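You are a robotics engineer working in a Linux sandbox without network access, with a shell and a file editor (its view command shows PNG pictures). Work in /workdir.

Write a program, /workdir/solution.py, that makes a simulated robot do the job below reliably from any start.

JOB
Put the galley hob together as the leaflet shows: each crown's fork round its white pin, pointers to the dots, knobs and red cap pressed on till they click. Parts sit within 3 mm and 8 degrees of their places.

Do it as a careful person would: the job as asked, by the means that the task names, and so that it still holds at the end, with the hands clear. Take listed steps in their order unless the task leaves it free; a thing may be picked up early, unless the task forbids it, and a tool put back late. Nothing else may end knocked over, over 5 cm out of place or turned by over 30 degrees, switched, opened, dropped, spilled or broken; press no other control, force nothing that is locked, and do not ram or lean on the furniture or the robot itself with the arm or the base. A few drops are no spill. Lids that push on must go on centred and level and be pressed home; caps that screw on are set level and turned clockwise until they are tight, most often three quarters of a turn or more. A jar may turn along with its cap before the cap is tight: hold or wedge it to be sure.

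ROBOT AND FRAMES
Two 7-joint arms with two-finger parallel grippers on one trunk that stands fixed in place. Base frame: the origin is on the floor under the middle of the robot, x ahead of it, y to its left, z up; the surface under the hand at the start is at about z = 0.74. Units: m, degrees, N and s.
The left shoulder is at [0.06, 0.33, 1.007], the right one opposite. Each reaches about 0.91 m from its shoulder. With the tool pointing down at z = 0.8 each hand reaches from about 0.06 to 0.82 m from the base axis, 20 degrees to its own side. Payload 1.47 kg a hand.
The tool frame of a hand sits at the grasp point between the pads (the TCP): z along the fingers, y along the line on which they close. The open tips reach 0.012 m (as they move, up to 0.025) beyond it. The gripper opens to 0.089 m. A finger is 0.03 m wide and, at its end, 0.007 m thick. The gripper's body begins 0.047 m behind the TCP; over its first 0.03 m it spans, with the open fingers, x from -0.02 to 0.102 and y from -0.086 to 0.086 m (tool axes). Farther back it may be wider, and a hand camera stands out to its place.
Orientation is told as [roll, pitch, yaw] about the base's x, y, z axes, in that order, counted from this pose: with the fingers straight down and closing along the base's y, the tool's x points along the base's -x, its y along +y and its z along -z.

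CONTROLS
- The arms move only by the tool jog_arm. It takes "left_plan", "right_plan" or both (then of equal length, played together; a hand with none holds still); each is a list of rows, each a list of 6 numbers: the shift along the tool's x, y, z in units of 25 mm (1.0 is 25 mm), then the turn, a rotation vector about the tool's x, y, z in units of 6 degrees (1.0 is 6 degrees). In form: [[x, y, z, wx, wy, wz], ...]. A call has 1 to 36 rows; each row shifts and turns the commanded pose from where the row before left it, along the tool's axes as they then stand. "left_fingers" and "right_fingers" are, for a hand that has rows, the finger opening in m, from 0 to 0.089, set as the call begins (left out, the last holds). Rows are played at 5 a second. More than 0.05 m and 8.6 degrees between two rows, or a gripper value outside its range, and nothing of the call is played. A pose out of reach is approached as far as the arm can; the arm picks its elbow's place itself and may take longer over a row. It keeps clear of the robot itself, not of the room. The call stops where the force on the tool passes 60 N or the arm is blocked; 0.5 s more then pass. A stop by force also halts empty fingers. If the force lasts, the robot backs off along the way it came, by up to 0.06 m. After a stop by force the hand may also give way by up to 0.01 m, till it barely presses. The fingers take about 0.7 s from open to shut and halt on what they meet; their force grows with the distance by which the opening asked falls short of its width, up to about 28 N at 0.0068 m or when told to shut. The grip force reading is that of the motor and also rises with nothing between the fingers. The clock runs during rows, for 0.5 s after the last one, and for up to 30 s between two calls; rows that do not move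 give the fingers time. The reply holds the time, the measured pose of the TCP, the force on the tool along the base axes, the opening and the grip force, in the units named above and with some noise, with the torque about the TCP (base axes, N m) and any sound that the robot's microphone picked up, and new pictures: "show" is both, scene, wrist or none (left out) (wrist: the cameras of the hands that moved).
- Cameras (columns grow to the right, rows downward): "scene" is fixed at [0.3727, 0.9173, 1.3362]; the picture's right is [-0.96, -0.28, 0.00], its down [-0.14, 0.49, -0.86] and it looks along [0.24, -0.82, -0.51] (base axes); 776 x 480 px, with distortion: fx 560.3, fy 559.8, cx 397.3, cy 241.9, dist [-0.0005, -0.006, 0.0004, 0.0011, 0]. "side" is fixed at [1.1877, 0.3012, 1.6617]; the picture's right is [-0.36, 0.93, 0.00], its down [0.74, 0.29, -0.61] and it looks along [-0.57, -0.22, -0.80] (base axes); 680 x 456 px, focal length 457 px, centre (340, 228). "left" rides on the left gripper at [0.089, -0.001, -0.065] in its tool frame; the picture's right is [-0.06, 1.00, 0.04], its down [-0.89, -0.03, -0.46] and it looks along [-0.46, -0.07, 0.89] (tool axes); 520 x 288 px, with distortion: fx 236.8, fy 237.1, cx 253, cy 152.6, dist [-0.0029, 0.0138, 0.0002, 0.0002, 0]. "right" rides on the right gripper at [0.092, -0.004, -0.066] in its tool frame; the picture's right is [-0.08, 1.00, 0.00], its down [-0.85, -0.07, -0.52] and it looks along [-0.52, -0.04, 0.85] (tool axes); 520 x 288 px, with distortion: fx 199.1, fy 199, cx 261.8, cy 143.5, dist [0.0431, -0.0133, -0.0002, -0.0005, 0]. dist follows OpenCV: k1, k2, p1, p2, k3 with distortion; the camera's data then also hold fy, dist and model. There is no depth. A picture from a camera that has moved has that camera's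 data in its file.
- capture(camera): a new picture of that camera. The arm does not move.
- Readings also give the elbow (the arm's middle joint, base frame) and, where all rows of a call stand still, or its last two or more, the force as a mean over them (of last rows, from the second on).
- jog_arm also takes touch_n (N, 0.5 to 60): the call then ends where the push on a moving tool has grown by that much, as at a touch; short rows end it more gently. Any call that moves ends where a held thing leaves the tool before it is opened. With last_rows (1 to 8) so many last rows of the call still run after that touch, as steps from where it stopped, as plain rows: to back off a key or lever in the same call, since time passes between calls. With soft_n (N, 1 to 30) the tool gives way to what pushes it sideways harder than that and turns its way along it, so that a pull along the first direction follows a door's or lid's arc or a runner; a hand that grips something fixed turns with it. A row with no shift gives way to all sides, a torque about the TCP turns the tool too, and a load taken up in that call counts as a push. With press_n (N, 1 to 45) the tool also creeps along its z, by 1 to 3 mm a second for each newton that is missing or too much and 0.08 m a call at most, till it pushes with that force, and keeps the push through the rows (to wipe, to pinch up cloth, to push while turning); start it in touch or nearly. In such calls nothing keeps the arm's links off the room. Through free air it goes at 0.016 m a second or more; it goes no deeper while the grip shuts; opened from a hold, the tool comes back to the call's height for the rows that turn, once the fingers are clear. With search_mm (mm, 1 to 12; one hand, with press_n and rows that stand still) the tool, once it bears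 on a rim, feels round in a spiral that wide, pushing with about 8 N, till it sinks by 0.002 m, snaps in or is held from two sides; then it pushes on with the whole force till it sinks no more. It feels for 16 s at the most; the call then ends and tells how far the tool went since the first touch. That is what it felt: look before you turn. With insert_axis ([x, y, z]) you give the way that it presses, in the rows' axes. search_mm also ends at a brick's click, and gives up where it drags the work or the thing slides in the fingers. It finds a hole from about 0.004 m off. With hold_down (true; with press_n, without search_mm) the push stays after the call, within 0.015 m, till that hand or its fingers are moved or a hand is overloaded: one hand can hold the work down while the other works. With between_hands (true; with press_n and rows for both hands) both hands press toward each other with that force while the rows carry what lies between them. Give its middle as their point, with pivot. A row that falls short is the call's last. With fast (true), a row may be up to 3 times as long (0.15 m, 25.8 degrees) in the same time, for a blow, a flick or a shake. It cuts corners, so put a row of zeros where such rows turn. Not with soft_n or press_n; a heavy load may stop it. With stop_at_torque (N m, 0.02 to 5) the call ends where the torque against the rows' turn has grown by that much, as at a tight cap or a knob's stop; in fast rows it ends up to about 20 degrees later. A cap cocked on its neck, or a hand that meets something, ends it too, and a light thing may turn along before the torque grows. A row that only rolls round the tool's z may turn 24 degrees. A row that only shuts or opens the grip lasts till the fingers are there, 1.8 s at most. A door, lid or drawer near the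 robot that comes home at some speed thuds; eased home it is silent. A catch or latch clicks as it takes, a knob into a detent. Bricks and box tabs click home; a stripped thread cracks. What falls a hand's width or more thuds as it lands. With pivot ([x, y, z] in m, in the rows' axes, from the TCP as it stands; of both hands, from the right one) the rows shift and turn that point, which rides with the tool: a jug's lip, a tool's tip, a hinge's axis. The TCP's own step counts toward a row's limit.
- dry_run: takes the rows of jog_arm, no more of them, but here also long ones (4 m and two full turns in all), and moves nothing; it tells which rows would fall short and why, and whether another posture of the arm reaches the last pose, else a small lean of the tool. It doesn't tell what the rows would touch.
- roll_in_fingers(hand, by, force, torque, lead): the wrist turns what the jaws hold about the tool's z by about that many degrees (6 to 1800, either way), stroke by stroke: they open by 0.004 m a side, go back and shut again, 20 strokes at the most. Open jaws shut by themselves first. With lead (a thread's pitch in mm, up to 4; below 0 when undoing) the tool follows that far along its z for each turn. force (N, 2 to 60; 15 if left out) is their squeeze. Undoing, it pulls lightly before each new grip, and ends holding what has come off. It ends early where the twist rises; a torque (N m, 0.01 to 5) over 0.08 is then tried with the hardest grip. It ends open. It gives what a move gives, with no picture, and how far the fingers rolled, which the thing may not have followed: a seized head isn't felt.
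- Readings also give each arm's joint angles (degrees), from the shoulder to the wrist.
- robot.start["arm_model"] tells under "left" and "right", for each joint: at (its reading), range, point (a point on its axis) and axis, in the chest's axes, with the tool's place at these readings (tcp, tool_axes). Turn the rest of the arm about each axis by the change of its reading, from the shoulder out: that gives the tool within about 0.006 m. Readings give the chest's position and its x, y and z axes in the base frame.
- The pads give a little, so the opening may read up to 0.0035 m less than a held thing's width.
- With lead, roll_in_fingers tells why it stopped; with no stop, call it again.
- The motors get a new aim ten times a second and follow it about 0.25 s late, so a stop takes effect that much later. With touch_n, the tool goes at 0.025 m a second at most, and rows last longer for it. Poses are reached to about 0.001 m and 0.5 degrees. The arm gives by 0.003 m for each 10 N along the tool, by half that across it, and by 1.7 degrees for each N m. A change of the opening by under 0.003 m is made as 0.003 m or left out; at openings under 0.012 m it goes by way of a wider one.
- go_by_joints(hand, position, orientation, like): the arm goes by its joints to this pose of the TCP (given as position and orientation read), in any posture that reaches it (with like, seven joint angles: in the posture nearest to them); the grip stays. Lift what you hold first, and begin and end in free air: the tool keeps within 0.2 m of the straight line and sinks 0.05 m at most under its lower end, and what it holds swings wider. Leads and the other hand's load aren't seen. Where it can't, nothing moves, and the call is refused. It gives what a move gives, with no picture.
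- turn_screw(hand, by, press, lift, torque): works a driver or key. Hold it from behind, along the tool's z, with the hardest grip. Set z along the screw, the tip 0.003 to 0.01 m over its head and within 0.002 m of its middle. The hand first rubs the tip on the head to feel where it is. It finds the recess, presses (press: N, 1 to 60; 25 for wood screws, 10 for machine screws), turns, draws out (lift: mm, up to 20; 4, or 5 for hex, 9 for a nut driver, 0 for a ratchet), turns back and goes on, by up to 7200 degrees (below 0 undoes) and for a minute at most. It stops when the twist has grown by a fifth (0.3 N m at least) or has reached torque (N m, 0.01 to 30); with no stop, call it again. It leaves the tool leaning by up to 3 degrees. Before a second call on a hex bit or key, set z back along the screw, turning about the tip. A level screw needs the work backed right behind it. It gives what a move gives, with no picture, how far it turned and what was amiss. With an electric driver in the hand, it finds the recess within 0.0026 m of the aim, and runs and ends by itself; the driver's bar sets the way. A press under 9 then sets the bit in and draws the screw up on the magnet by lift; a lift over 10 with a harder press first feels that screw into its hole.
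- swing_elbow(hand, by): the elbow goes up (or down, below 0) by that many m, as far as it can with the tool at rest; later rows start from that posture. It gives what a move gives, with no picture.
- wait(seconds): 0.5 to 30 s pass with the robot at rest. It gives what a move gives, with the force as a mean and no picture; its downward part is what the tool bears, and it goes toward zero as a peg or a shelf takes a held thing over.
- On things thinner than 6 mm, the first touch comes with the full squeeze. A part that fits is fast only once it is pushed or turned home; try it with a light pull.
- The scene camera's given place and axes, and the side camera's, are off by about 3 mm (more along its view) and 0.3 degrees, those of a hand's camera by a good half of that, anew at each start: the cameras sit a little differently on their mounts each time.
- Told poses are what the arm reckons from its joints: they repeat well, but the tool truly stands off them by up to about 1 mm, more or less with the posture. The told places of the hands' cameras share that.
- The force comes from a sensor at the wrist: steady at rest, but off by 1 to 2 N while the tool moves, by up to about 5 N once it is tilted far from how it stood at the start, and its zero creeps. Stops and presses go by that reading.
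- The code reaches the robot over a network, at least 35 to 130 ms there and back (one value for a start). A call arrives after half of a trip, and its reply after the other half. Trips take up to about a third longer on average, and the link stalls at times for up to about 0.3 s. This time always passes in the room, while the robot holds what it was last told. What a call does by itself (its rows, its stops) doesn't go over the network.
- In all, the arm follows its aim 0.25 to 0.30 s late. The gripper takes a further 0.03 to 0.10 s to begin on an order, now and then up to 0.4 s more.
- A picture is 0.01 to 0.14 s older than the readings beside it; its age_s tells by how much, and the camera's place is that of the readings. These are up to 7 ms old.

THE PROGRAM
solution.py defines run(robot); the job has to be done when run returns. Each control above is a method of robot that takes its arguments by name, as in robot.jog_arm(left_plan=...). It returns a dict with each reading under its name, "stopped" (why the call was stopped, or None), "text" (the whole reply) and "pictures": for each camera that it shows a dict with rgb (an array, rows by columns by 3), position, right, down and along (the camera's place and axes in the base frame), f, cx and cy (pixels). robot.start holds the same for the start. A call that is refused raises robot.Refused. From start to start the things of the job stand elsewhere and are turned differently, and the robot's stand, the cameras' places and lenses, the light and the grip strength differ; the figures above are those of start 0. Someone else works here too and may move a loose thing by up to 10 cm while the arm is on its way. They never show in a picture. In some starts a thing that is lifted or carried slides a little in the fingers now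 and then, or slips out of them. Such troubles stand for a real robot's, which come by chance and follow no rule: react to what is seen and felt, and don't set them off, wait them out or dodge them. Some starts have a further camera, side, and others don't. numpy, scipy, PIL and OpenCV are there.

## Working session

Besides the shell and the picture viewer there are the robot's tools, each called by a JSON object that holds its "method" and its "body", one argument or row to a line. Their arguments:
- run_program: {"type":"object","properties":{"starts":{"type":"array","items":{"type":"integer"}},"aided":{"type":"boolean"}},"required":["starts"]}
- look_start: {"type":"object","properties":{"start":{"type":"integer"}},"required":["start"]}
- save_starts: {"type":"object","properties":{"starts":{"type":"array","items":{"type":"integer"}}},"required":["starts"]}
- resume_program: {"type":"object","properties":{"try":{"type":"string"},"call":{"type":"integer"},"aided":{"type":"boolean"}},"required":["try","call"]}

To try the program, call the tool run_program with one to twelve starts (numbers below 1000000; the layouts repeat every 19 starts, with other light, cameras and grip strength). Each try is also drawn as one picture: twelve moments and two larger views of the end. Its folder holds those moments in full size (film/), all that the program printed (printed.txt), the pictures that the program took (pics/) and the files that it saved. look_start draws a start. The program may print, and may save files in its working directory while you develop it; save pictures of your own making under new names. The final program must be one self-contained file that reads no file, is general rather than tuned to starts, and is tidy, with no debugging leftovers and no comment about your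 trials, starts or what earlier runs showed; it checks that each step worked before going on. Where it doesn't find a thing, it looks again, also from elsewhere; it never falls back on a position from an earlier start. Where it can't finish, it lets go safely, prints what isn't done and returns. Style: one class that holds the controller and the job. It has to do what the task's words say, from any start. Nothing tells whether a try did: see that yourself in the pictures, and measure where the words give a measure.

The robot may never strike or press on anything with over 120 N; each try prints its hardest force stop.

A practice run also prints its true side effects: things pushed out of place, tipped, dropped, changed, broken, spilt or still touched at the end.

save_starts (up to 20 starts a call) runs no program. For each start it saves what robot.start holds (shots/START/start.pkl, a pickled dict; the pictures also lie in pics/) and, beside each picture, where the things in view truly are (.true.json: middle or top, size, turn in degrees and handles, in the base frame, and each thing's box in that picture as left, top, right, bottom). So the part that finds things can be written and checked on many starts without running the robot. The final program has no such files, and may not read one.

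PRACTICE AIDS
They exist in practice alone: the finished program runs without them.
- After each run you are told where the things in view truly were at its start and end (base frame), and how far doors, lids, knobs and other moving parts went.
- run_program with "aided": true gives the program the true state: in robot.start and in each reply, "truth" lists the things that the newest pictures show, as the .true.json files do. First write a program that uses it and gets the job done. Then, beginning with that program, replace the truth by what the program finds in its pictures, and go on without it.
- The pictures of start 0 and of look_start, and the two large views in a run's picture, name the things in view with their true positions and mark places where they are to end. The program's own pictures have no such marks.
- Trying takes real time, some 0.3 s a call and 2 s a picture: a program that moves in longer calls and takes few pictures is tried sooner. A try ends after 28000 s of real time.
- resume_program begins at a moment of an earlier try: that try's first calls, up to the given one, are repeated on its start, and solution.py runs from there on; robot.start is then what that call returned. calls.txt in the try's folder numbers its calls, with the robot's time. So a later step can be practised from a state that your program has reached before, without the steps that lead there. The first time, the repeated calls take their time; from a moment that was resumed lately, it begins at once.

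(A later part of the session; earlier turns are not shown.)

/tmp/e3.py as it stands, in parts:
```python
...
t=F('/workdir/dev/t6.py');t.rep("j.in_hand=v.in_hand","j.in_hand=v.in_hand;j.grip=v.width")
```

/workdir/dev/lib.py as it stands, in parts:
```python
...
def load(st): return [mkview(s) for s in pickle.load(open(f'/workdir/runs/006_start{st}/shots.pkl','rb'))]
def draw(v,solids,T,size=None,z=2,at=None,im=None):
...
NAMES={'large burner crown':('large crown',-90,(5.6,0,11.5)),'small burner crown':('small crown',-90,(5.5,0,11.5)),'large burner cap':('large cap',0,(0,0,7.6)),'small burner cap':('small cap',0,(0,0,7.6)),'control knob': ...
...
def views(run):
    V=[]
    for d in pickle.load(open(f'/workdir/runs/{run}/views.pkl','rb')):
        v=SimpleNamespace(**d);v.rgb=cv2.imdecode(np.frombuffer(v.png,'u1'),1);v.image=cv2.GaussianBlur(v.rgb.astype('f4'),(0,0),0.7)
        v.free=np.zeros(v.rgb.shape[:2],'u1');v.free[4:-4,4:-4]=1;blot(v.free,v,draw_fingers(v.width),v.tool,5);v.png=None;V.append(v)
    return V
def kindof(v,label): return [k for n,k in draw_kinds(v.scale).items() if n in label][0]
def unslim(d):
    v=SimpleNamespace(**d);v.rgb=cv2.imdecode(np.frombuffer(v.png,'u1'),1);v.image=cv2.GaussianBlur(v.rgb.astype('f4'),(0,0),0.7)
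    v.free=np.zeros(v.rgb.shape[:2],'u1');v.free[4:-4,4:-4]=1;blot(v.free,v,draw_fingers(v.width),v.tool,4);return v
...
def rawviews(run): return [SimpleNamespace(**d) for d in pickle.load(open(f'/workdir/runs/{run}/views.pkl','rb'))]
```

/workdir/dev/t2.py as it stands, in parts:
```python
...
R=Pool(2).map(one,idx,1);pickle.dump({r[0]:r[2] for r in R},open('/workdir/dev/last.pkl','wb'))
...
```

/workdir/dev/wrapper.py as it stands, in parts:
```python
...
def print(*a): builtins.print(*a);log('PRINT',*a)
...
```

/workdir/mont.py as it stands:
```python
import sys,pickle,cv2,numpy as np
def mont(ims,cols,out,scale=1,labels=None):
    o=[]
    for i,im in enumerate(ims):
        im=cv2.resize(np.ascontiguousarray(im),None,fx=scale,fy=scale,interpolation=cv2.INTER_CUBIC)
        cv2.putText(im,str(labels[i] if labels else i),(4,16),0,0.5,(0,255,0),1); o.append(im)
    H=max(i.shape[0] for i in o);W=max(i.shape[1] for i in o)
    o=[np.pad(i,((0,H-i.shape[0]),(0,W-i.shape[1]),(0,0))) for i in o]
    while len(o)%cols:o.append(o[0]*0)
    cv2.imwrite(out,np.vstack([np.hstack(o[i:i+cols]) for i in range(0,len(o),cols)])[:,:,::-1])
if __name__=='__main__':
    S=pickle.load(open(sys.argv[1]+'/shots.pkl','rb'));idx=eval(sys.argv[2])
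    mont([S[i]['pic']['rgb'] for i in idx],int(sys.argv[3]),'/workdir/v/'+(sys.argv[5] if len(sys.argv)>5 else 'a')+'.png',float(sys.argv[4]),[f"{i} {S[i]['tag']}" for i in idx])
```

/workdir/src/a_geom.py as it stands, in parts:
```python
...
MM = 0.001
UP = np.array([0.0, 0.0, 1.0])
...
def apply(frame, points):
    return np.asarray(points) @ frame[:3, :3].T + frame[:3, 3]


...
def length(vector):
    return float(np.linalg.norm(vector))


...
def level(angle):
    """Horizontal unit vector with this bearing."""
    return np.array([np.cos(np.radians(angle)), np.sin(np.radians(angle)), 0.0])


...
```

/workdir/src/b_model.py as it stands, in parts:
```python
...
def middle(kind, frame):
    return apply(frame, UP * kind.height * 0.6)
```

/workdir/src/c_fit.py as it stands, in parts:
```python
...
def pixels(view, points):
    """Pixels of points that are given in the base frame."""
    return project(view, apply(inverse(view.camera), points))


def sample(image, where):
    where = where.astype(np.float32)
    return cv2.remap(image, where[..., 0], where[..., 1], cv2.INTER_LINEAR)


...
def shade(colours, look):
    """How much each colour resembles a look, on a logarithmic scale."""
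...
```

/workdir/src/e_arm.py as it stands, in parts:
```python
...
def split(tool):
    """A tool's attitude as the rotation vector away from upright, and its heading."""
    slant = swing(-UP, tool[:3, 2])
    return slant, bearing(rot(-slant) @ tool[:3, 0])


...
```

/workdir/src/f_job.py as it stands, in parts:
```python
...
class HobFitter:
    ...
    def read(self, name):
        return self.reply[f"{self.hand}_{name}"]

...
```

```bash
cd /workdir && cat dev/cases.py dev/t2.py dev/show.py
```

```text
# builds dev/cases.pkl: close-up triplets with truth
exec(open('/workdir/dev/lib.py').read())
import re
cal=pickle.load(open('/workdir/dev/cal.pkl','rb'));C=[]
def slim(v): return dict(png=cv2.imencode('.png',v.rgb)[1].tobytes(),**{k:getattr(v,k) for k in('camera','tool','width','focal','centre','distortion','hand')})
for st in STARTS:
    V=load(st);sc=np.mean([cal[st,h][1]*(1+cal[st,h][2][6]/100) for h in('left','right')])
    for v in V:v.camera=v.told@nudged(np.eye(4),cal[st,v.hand][2][7:])
    for tag in sorted({v.tag for v in V}-{'hob','survey'}):
        n,y=tag.rsplit(' ',1);W=[v for v in V if v.tag==tag]
        t=[t for v in W for t in v.truth if t['name']==n and abs(t['centre'][1]-float(y))<.02][0]
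        c=cal[st,W[0].hand]
        C.append(dict(id=f'{st}',views=[slim(v) for v in W],t=t,scale=sc,hob=nudged(c[0],c[2])))
for d in sorted(glob.glob('/workdir/runs/*/views.pkl')):
    run=d.split('/')[-2];V=views(run)
    if not V or not V[-1].truth:continue
    for l in open(d.replace('views.pkl','log.txt')):
        if l.startswith('     view'):i=int(l.split()[1])
        m=re.match(r'  measured (.*) (left|right) <(\S+) (\S+) (\S+)',l)
        if m:
            k=kindof(V[i],m[1]);p=np.array([float(x) for x in m.groups()[2:]])
            T=[t for t in V[i].truth if NAMES.get(t['name'],[0])[0]==k.name and length(p-t['centre'])<.04]
            if T:C.append(dict(id=f'{run[1:3]}/{run[9:]}:{i}',views=[slim(v) for v in V[i-2:i+1]],t=T[0],scale=V[i].scale,hob=V[i].hob))
pickle.dump(C,open('/workdir/dev/cases.pkl','wb'));print(len(C))
import os;os.environ['OMP_NUM_THREADS']=os.environ['OPENBLAS_NUM_THREADS']='1'
exec(open('/workdir/dev/lib.py').read())
from multiprocessing import Pool
cv2.setNumThreads(1)
C=pickle.load(open('/workdir/dev/cases.pkl','rb'))
def one(i):
    c=C[i];t=c['t'];n,dy,off=NAMES[t['name']];k=draw_kinds(c['scale'])[n];W=[unslim(d) for d in c['views']]
    r=np.random.default_rng(i);R=rot(UP*(t['yaw']+dy))
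    g=pose(t['centre']-R@off*MM*c['scale']+r.normal(0,.0015,3),rot(UP*(t['yaw']+dy+(r.normal() if k.family=='support' else r.uniform(0,360)))))
    t0=time.time();F,s=match_part(W,k,g,True)
    e=(apply(F,np.array(off)*MM*c['scale'])-t['centre'])/MM
    return i,n,F,s,e,wrap(bearing(F[:3,0])-t['yaw']-dy,k.symmetry) if k.symmetry else 0,tilt(F)-t['tilt'],time.time()-t0
idx=[i for i,c in enumerate(C) if len(sys.argv)<2 or any(w in NAMES[c['t']['name']][0] for w in sys.argv[1].split(','))]
R=Pool(2).map(one,idx,1);pickle.dump({r[0]:r[2] for r in R},open('/workdir/dev/last.pkl','wb'))
for n in sorted({r[1] for r in R}):
    A=[r for r in R if r[1]==n];bad=[r for r in A if length(r[4])>2.3 or abs(r[5])>4 or abs(r[6])>4.5];G=[r for r in A if not any(r is b for b in bad)]
    print(n,len(A),'score %.2f %.2f'%(min(r[3] for r in G),np.mean([r[3] for r in G])),'pos',np.mean([r[4] for r in G],0),np.std([r[4] for r in G],0),'yaw %.1f tilt %.1f'%(np.std([r[5] for r in G]),np.sqrt(np.mean([r[6]**2 for r in G]))),'%.1fs'%np.mean([r[7] for r in A]))
    for r in bad:print('    #%d'%r[0],C[r[0]]['id'],'%.2f'%r[3],r[4].round(1),'yaw %.0f tilt %.0f/%d'%(r[5],tilt(r[2]),C[r[0]]['t']['tilt']))
exec(open('/workdir/dev/lib.py').read())
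C=pickle.load(open('/workdir/dev/cases.pkl','rb'));L=pickle.load(open('/workdir/dev/last.pkl','rb'));ims=[];lab=[]
for i in eval(sys.argv[1]):
    c=C[i];k=draw_kinds(c['scale'])[NAMES[c['t']['name']][0]];size,z={'support':(230,1),'button':(46,5),'knob':(58,4)}.get(k.family,(78,3))
    for d in c['views']:ims.append(draw(unslim(d),k.solids if len(sys.argv)<3 else [],L[i],size,z,middle(k,L[i])));lab.append(i)
mont(ims,6,'/workdir/v/a.png',labels=lab)
```

```bash
cd /workdir && cat > dev/cases.py <<'EOF'
# adds close-up triplets with truth from new runs to dev/cases.pkl
exec(open('/workdir/dev/lib.py').read())
import re
C=pickle.load(open('/workdir/dev/cases.pkl','rb'));have={c['id'].split(':')[0] for c in C}
for d in sorted(glob.glob('/workdir/runs/*/views.pkl')):
    run=d.split('/')[-2]
    if f'{run[1:3]}/{run[9:]}' in have or run<'011':continue
    V=rawviews(run);seen=set()
    if not V or not V[-1].truth:continue
    for l in open(d.replace('views.pkl','log.txt')):
        if l.startswith('     view'):i=int(l.split()[1])
        m=re.match(r'  measured (.*) (left|right) <(\S+) (\S+) (\S+)',l)
        if m:
            k=kindof(V[i],m[1]);p=middle(k,V[i].frames[m[1]])
            T=[t for t in V[i].truth if NAMES.get(t['name'],[0])[0]==k.name and length(p-t['centre'])<.04]
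            if T and (key:=(k.name,*np.round(T[0]['centre'],2))) not in seen:
                seen.add(key);C.append(dict(id=f'{run[1:3]}/{run[9:]}:{i}',views=[{k:getattr(v,k) for k in('png','camera','tool','width','focal','centre','distortion','hand')} for v in V[i-2:i+1]],t=T[0],scale=V[i].scale,hob=V[i].hob,guess=V[i].frames[m[1]]))
pickle.dump(C,open('/workdir/dev/cases.pkl','wb'));print(len(C))
print([(i,c['id'],NAMES[c['t']['name']][0],c['t']['tilt']) for i,c in enumerate(C) if c['t']['tilt']>50])
EOF
python3 dev/cases.py; cat > /tmp/s5.py <<'EOF'
exec(open('/workdir/dev/lib.py').read())
C=pickle.load(open('/workdir/dev/cases.pkl','rb'));ims=[];lab=[]
for i,c in enumerate(C):
    if 'burner cap' in c['t']['name'] and c['t']['tilt']>50:
        for d in c['views']:ims.append(draw(unslim(d),[],np.eye(4),84,2,np.array(c['t']['centre'])));lab.append(i)
mont(ims[:30],6,'/workdir/v/a.png',labels=lab)
EOF
python3 /tmp/s5.py
```

```text
568
[(74, '33', 'red cap', 90), (203, '11/7:113', 'pan support', 155), (443, '13/0:95', 'small cap', 96), (466, '13/11:91', 'large cap', 180), (467, '13/11:96', 'large cap', 180), (469, '13/11:106', 'small cap', 180), (470, '13/11:114', 'small cap', 180), (481, '13/11:207', 'knob', 129), (521, '13/3:61', 'large cap', 180), (522, '13/3:66', 'large cap', 180), (550, '13/5:134', 'small cap', 180), (551, '13/5:139', 'small cap', 180), (552, '13/5:144', 'small cap', 180)]
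```

View /workdir/v/a.png

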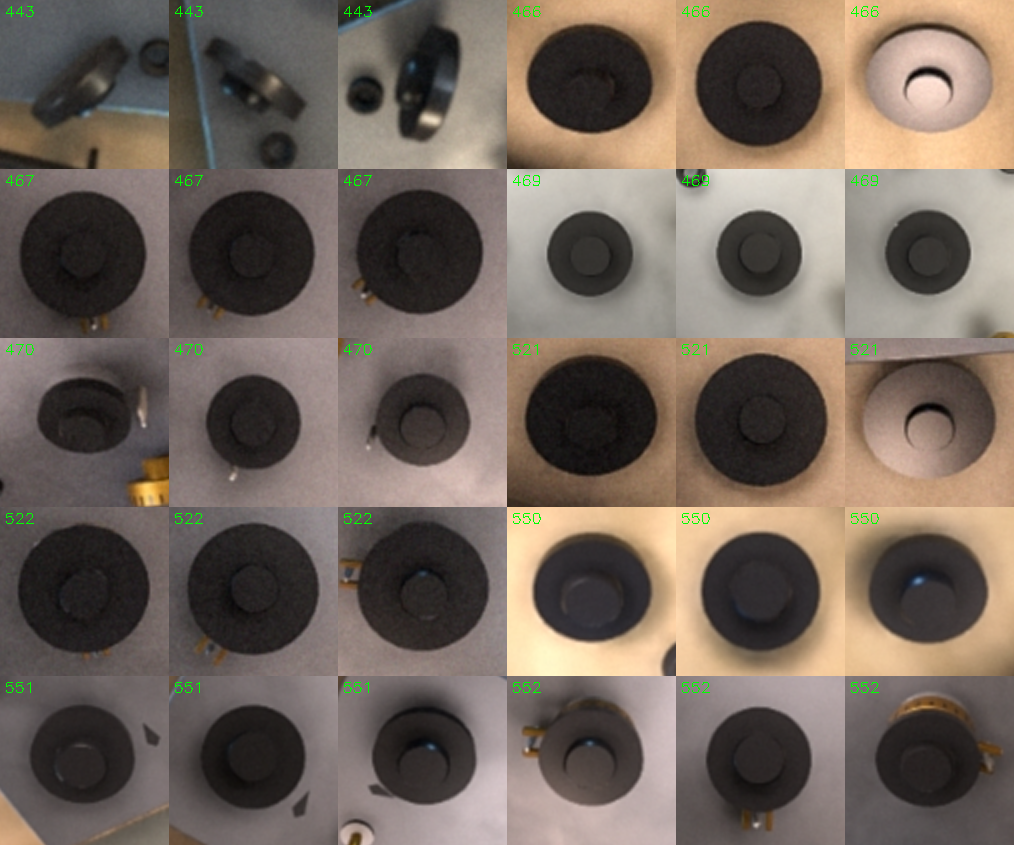

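```bash
cd /workdir && python3 dev/t2.py "large cap,small cap" | cut -c1-150 && cat > /tmp/s6.py <<'EOF'
exec(open('/workdir/dev/lib.py').read())
C=pickle.load(open('/workdir/dev/cases.pkl','rb'));L=pickle.load(open('/workdir/dev/last.pkl','rb'));R={0:[],1:[]}
for i,F in L.items():
    c=C[i]
    if 10<c['t']['tilt']<170:continue
    s=c['scale']*MM;ring=np.array([level(a) for a in range(0,360,15)])*10.5*s;o=[]
    for d in c['views']:
        v=unslim(d);P=apply(F,np.array([ring*r for r in(.4,.8,1.2,1.6)])+UP*18.9*s)
        p=shade(sample(v.image,pixels(v,P)),'light')
        o.append(np.median(p[1]-p[2]-(p[0]-p[3])/3))
    R[c['t']['tilt']>90].append((round(float(np.mean(o)),3),i,np.round(o,2).tolist()))
print([r[:2] for r in sorted(R[0])[-8:]],len(R[0]),sorted(R[0])[0][:2]);print([r[:2] for r in sorted(R[1])])
EOF
python3 /tmp/s6.py
```

```text
large cap 71 score 0.66 0.81 pos [-0.1  -0.16 -0.37] [0.47 0.45 0.63] yaw 0.0 tilt 0.1 0.1s
    #466 13/11:91 0.84 [ 0.1  0.5 -3.3] yaw 0 tilt 0/180
    #467 13/11:96 0.95 [-0.8  0.5 -3.1] yaw 0 tilt 0/180
    #521 13/3:61 0.81 [ 0.2 -0.6 -3.4] yaw 0 tilt 0/180
    #522 13/3:66 0.91 [ 0.5  0.2 -3.6] yaw 0 tilt 0/180
small cap 72 score 0.63 0.79 pos [-0.1  -0.07  0.14] [0.39 0.45 0.67] yaw 0.0 tilt 0.4 0.1s
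    #99 07/0:61 0.78 [ 0.2  0.2 -2.3] yaw 0 tilt 0/0
    #158 11/4:70 0.84 [0.5 0.1 2.7] yaw 0 tilt 0/0
    #268 12/11:63 0.86 [0.4 0.2 3. ] yaw 0 tilt 0/0
    #469 13/11:106 0.94 [ 0.2  0.4 -1.5] yaw 0 tilt 0/180
    #470 13/11:114 0.91 [ 0.1 -0.4 -3.7] yaw 0 tilt 0/180
    #550 13/5:134 0.95 [-0.4 -0.1 -2.7] yaw 0 tilt 0/180
    #551 13/5:139 0.90 [ 0.9  0.4 -3.9] yaw 0 tilt 0/180
    #552 13/5:144 0.78 [ 0.3  0.7 -2.8] yaw 0 tilt 0/180
[(0.015, 158), (0.016, 30), (0.017, 442), (0.017, 526), (0.018, 66), (0.018, 377), (0.018, 525), (0.019, 268)] 128 (-0.009, 94)
[(0.07, 466), (0.087, 521), (0.088, 552), (0.114, 469), (0.12, 551), (0.121, 470), (0.138, 467), (0.138, 522), (0.158, 550)]
```

```bash
cd /workdir && ls && wc -l src/*.py && cat build.py
```

```text
build.py
ctx.sh
dev
lg.sh
mont.py
pics
runs
shots
solution.py
src
start0
truth.py
v
  101 src/a_geom.py
  126 src/b_model.py
  166 src/c_fit.py
  198 src/d_find.py
  149 src/e_arm.py
  670 src/f_job.py
 1410 total
"""build.py [dev [word,word]] : concatenates src/*.py into solution.py"""
import sys,glob,re
s='\n\n\n'.join(open(f).read().strip('\n') for f in sorted(glob.glob('/workdir/src/*.py')))+'\n'
if len(sys.argv)>1:
    s+=open('/workdir/dev/wrapper.py').read()+'ONLY=%r\n'%(sys.argv[2].split(',') if len(sys.argv)>2 and sys.argv[2] else [])
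    if len(sys.argv)>3: s+=open(sys.argv[3]).read()
else: s=''.join(l for l in s.splitlines(True) if not l.rstrip().endswith('# dev'))
open('/workdir/solution.py','w').write(s);compile(s,'solution.py','exec');print(len(s.splitlines()),'lines')
```

```bash
cd /workdir && cat src/a_geom.py src/b_model.py
```

```text
"""Puts a two-burner galley hob together with two arms.

The hand cameras survey the table and are calibrated on the hob itself. Every part is found by
fitting its 3-D outline to the edges in several pictures, is measured again in the fingers, is
seated by touch and is then checked by sight, in the leaflet's order.

Poses are 4 x 4 matrices in the base frame. Lengths are in metres and angles in degrees; the
drawings of the parts are in millimetres at the kit's nominal size.
"""

from collections import namedtuple
from contextlib import suppress
from functools import lru_cache
from itertools import combinations, compress, product
from types import SimpleNamespace

import cv2
import numpy as np
from scipy.spatial.transform import Rotation

MM = 0.001
UP = np.array([0.0, 0.0, 1.0])


# --------------------------------------------------------------------------------- geometry

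def rot(vector):
    """Rotation matrix of a rotation vector."""
    return cv2.Rodrigues(np.radians(np.asarray(vector, float)))[0]


def rotvec(matrix):
    return Rotation.from_matrix(matrix[:3, :3]).as_rotvec(degrees=True)


def pose(position=(0, 0, 0), axes=None):
    result = np.eye(4)
    result[:3, 3] = position
    if axes is not None:
        result[:3, :3] = axes
    return result


def inverse(frame):
    return pose(-frame[:3, :3].T @ frame[:3, 3], frame[:3, :3].T)


def apply(frame, points):
    return np.asarray(points) @ frame[:3, :3].T + frame[:3, 3]


def shifted(frame, by):
    return pose(frame[:3, 3] + by, frame[:3, :3])


def nudged(frame, change):
    """The frame shifted by change[:3] (mm) and turned about its origin by change[3:6]."""
    return pose(frame[:3, 3] + change[:3] * MM, rot(change[3:6]) @ frame[:3, :3])


def resized(frame, change):
    """The frame nudged by change[:6] and enlarged by change[6] per cent."""
    return nudged(frame, change) @ pose(axes=np.eye(3) * (1 + change[6] / 100))


def length(vector):
    return float(np.linalg.norm(vector))


def unit(vector):
    return vector / max(length(vector), 1e-12)


def level(angle):
    """Horizontal unit vector with this bearing."""
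    return np.array([np.cos(np.radians(angle)), np.sin(np.radians(angle)), 0.0])


def bearing(vector):
    return float(np.degrees(np.arctan2(vector[1], vector[0])))


def wrap(angle, period=360):
    return (angle + period / 2) % period - period / 2


def swing(start, end):
    """Shortest rotation vector that takes one unit vector to another."""
    axis = np.cross(start, end)
    angle = np.degrees(np.arctan2(length(axis), start @ end))
    return unit(axis if length(axis) > 1e-9 else np.cross(start, [0.6, 0.8, 0])) * angle


def tilt(frame):
    return float(np.degrees(np.arccos(np.clip(frame[2, 2], -1, 1))))


def apart(first, second):
    return length(first[:3, 3] - second[:3, 3])


# --------------------------------------------------------------------------------- drawings

# A convex piece of a drawing. Its look says how it stands out from what surrounds it.
Solid = namedtuple("Solid", "points low high round look")

# A kind of part. Its frame has the origin under its middle, z up and x along the fork or the
# pointer. It looks the same after a turn by `symmetry` (0: any turn), and it engages with its seat
# over the last `travel` of the way down.
Kind = namedtuple("Kind", "name family look solids radius height symmetry travel holds")

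# A way to hold a part. The jaws meet it at the opening `width`, either side of a point that lies
# `aside` from its axis and at `height`. This point should be `depth` in from the fingertips and at
# least `inset` in from the sides of the pads, which may reach `drop` below it. The hand may be
# turned by `turns` against the part to pick it up, and by `seating` to put it in its seat.
Hold = namedtuple("Hold", "width aside height depth inset drop turns seating")

TURNS = range(0, 360, 15)
HOB_DEPTH, HOB_WIDTH, HOB_HEIGHT = 275, 400, 42.5
BURNER_X, BURNER_Y, SPINDLE_X, DOT_X, FOOT = 32.6, 98, -100.4, -74.8, 72
GROMMETS = [(BURNER_X + x, side + y) for side in (BURNER_Y, -BURNER_Y)
            for x, y in product((FOOT, -FOOT), repeat=2)]
BOARD_THICKNESS = 6


def make_solid(points, is_round, look):
    return Solid(points, points.min(0), points.max(0), is_round, look)


def lathe(profile, look=None, x=0, y=0):
    """A turned piece with an upright axis, from its (radius, height) profile."""
    angles = np.linspace(0, 2 * np.pi, 48 if profile[0][0] > 15 else 24, endpoint=False)
    rings = [np.c_[x + radius * np.cos(angles), y + radius * np.sin(angles), 0 * angles + z]
             for radius, z in profile]
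    return make_solid(np.vstack(rings) * MM, True, look)


def block(xs, ys, zs, look=None):
    return make_solid(np.array(list(product(xs, ys, zs))) * MM, False, look)


def transformed(solids, matrix):
    return [make_solid(solid.points @ matrix.T, solid.round, solid.look) for solid in solids]


def draw_hob(scale):
    solids = [block((-HOB_DEPTH / 2, HOB_DEPTH / 2), (-HOB_WIDTH / 2, HOB_WIDTH / 2), (-3, 0)),
              block((-125, 125), (-186, 186), (-HOB_HEIGHT, -1))]
    solids += [lathe([(7.9, 0), (7.9, 6), (6.9, 7)], "dark", x, y) for x, y in GROMMETS]
    for y, radius, bore in ((BURNER_Y, 26.2, 14.4), (-BURNER_Y, 18.9, 11.1)):
        solids += [lathe([(radius, 0), (radius, 10.9)], None, BURNER_X, y),
                   lathe([(radius, 10.9)], "light", BURNER_X, y),
                   lathe([(bore, 10.9)], "dark", BURNER_X, y),
                   lathe([(2.5, 0), (2.5, 24.5)], None, BURNER_X - radius - 9.5, y),
                   lathe([(2.85, 0.1)], "dark", DOT_X, y)]
    for y in (BURNER_Y, 0, -BURNER_Y):
        solids += [lathe([(2.8, 3), (2.8, 11.2)], "brass", SPINDLE_X, y),
                   lathe([(8, 3)], "light", SPINDLE_X, y)]
    return transformed(solids, np.eye(3) * scale)


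def draw_kinds(scale):
    size = scale * MM

    def kind(name, family, look, solids, radius, height, symmetry, travel, *holds):
        return Kind(name, family, look, transformed(solids, np.eye(3) * scale), radius * size,
                    height * size, symmetry, travel * size, holds)

    def hold(*lengths, turns=TURNS, seating=TURNS):
        return Hold(*np.array(lengths) * size, turns, seating)

    def crown(name, radius, spigot, hole):
        solids = [lathe([(radius, 11), (radius, 22.3), (radius - 0.7, 23)], "brass"),
                  lathe([(spigot, 0), (spigot, 11)], "brass"), lathe([(hole, 23)], "any")]
        solids += [block((radius - 1, radius + 11), (3.7 * side, 6.7 * side), (11.5, 15.2),
                         "brass") for side in (1, -1)]
        beside_fork = [[turn for turn in TURNS if abs(wrap(turn, 180)) <= most] for most in (45, 30)]
        return kind(name, "crown", "brass", solids, radius, 23, 360, 12,
                    hold(2 * radius, 0, 17, 7, 4.5, 11, turns=beside_fork[0], seating=beside_fork[1]),
                    hold(2 * radius + 11, -5.5, 17, 7, 4.5, 11, turns=[90], seating=[]),
                    hold(2 * radius + 11, 5.5, 17, 7, 4.5, 11, turns=[270], seating=[]))

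    def cap(name, radius):
        solids = [lathe([(radius, 5.7), (radius, 13.2), (0.7 * radius, 14.3), (1, 15.2)], "glossy"),
                  lathe([(10.5, 0), (10.5, 5.7)], "glossy")]
        return kind(name, "cap", "dark", solids, radius, 15.2, 0, 6,
                    hold(2 * radius, 0, 10, 3.8, 4.5, 4))

    quarter = [block((68.4, 75.8), (-75.8, 75.8), (22.9, 30.7), "dark"),
               block((24.3, 75.4), (-2.85, 2.85), (39.7, 46.7), "dark"),
               block((67, 75.4), (-2.85, 2.85), (30.7, 46.7), "dark"),
               lathe([(3, 0), (3, 22.9)], "dark", FOOT, FOOT)]
    support = [solid for turn in range(4) for solid in transformed(quarter, rot(UP * 90 * turn))]
    ridge = [block((-15.9, 15.9), (-5.7, 5.7), (8.5, 21.5)), block((-15, 15), (-4, 4), (23.7,))]
    knob = [lathe([(17.7, 0), (17, 8.5)], "dark"),
            make_solid(np.vstack([piece.points for piece in ridge]), False, "dark"),
            block((1.9, 15), (-1.55, 1.55), (24.2,), "light")]
    button = [lathe([(9.25, 0), (9.25, 15), (8.25, 16)], "red"), lathe([(3.2, -0.01)], "dark")]
    kinds = [crown("large crown", 27.9, 13, 12.6), crown("small crown", 20.95, 9.7, 11.4),
             cap("large cap", 28.8), cap("small cap", 21.6),
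             kind("pan support", "support", "dark", support, 76, 48, 90, 7,
                  *[hold(51.1, 49.85 * side, 43.2, 7, 7, 7.5, turns=TURNS[::6]) for side in (1, -1)]),
             kind("knob", "knob", "dark", knob, 17.7, 24, 360, 8.2,
                  hold(12, 0, 17, 7, 15, 7.5, turns=[0, 180]),
                  hold(35, 0, 5, 3.5, 4.5, 3.5, seating=[])),
             kind("red cap", "button", "red", button, 9.25, 16, 0, 8, hold(18.8, 0, 10, 5, 4.5, 7))]
    return {entry.name: entry for entry in kinds}


def tip_reach(opening):
    """How far the fingertips reach beyond the TCP: they swing on 55 mm links."""
    return np.sqrt(0.055 ** 2 - ((opening - 0.02) / 2) ** 2) - 0.03


def draw_fingers(opening):
    tip, half = tip_reach(opening) / MM, opening / 2 / MM
    pieces = [(15, 0, 7, -20, 0), (15, 0, 13, -62, -17), (17, 2, 26, -80, -46),
              (18, -half, 44, -100, -66)]
    return [block((-x, x), (side * (half + inner), side * (half + outer)),
                  (tip + back, tip + front))
            for side in (1, -1) for x, inner, outer, back, front in pieces]


def middle(kind, frame):
    return apply(frame, UP * kind.height * 0.6)
```

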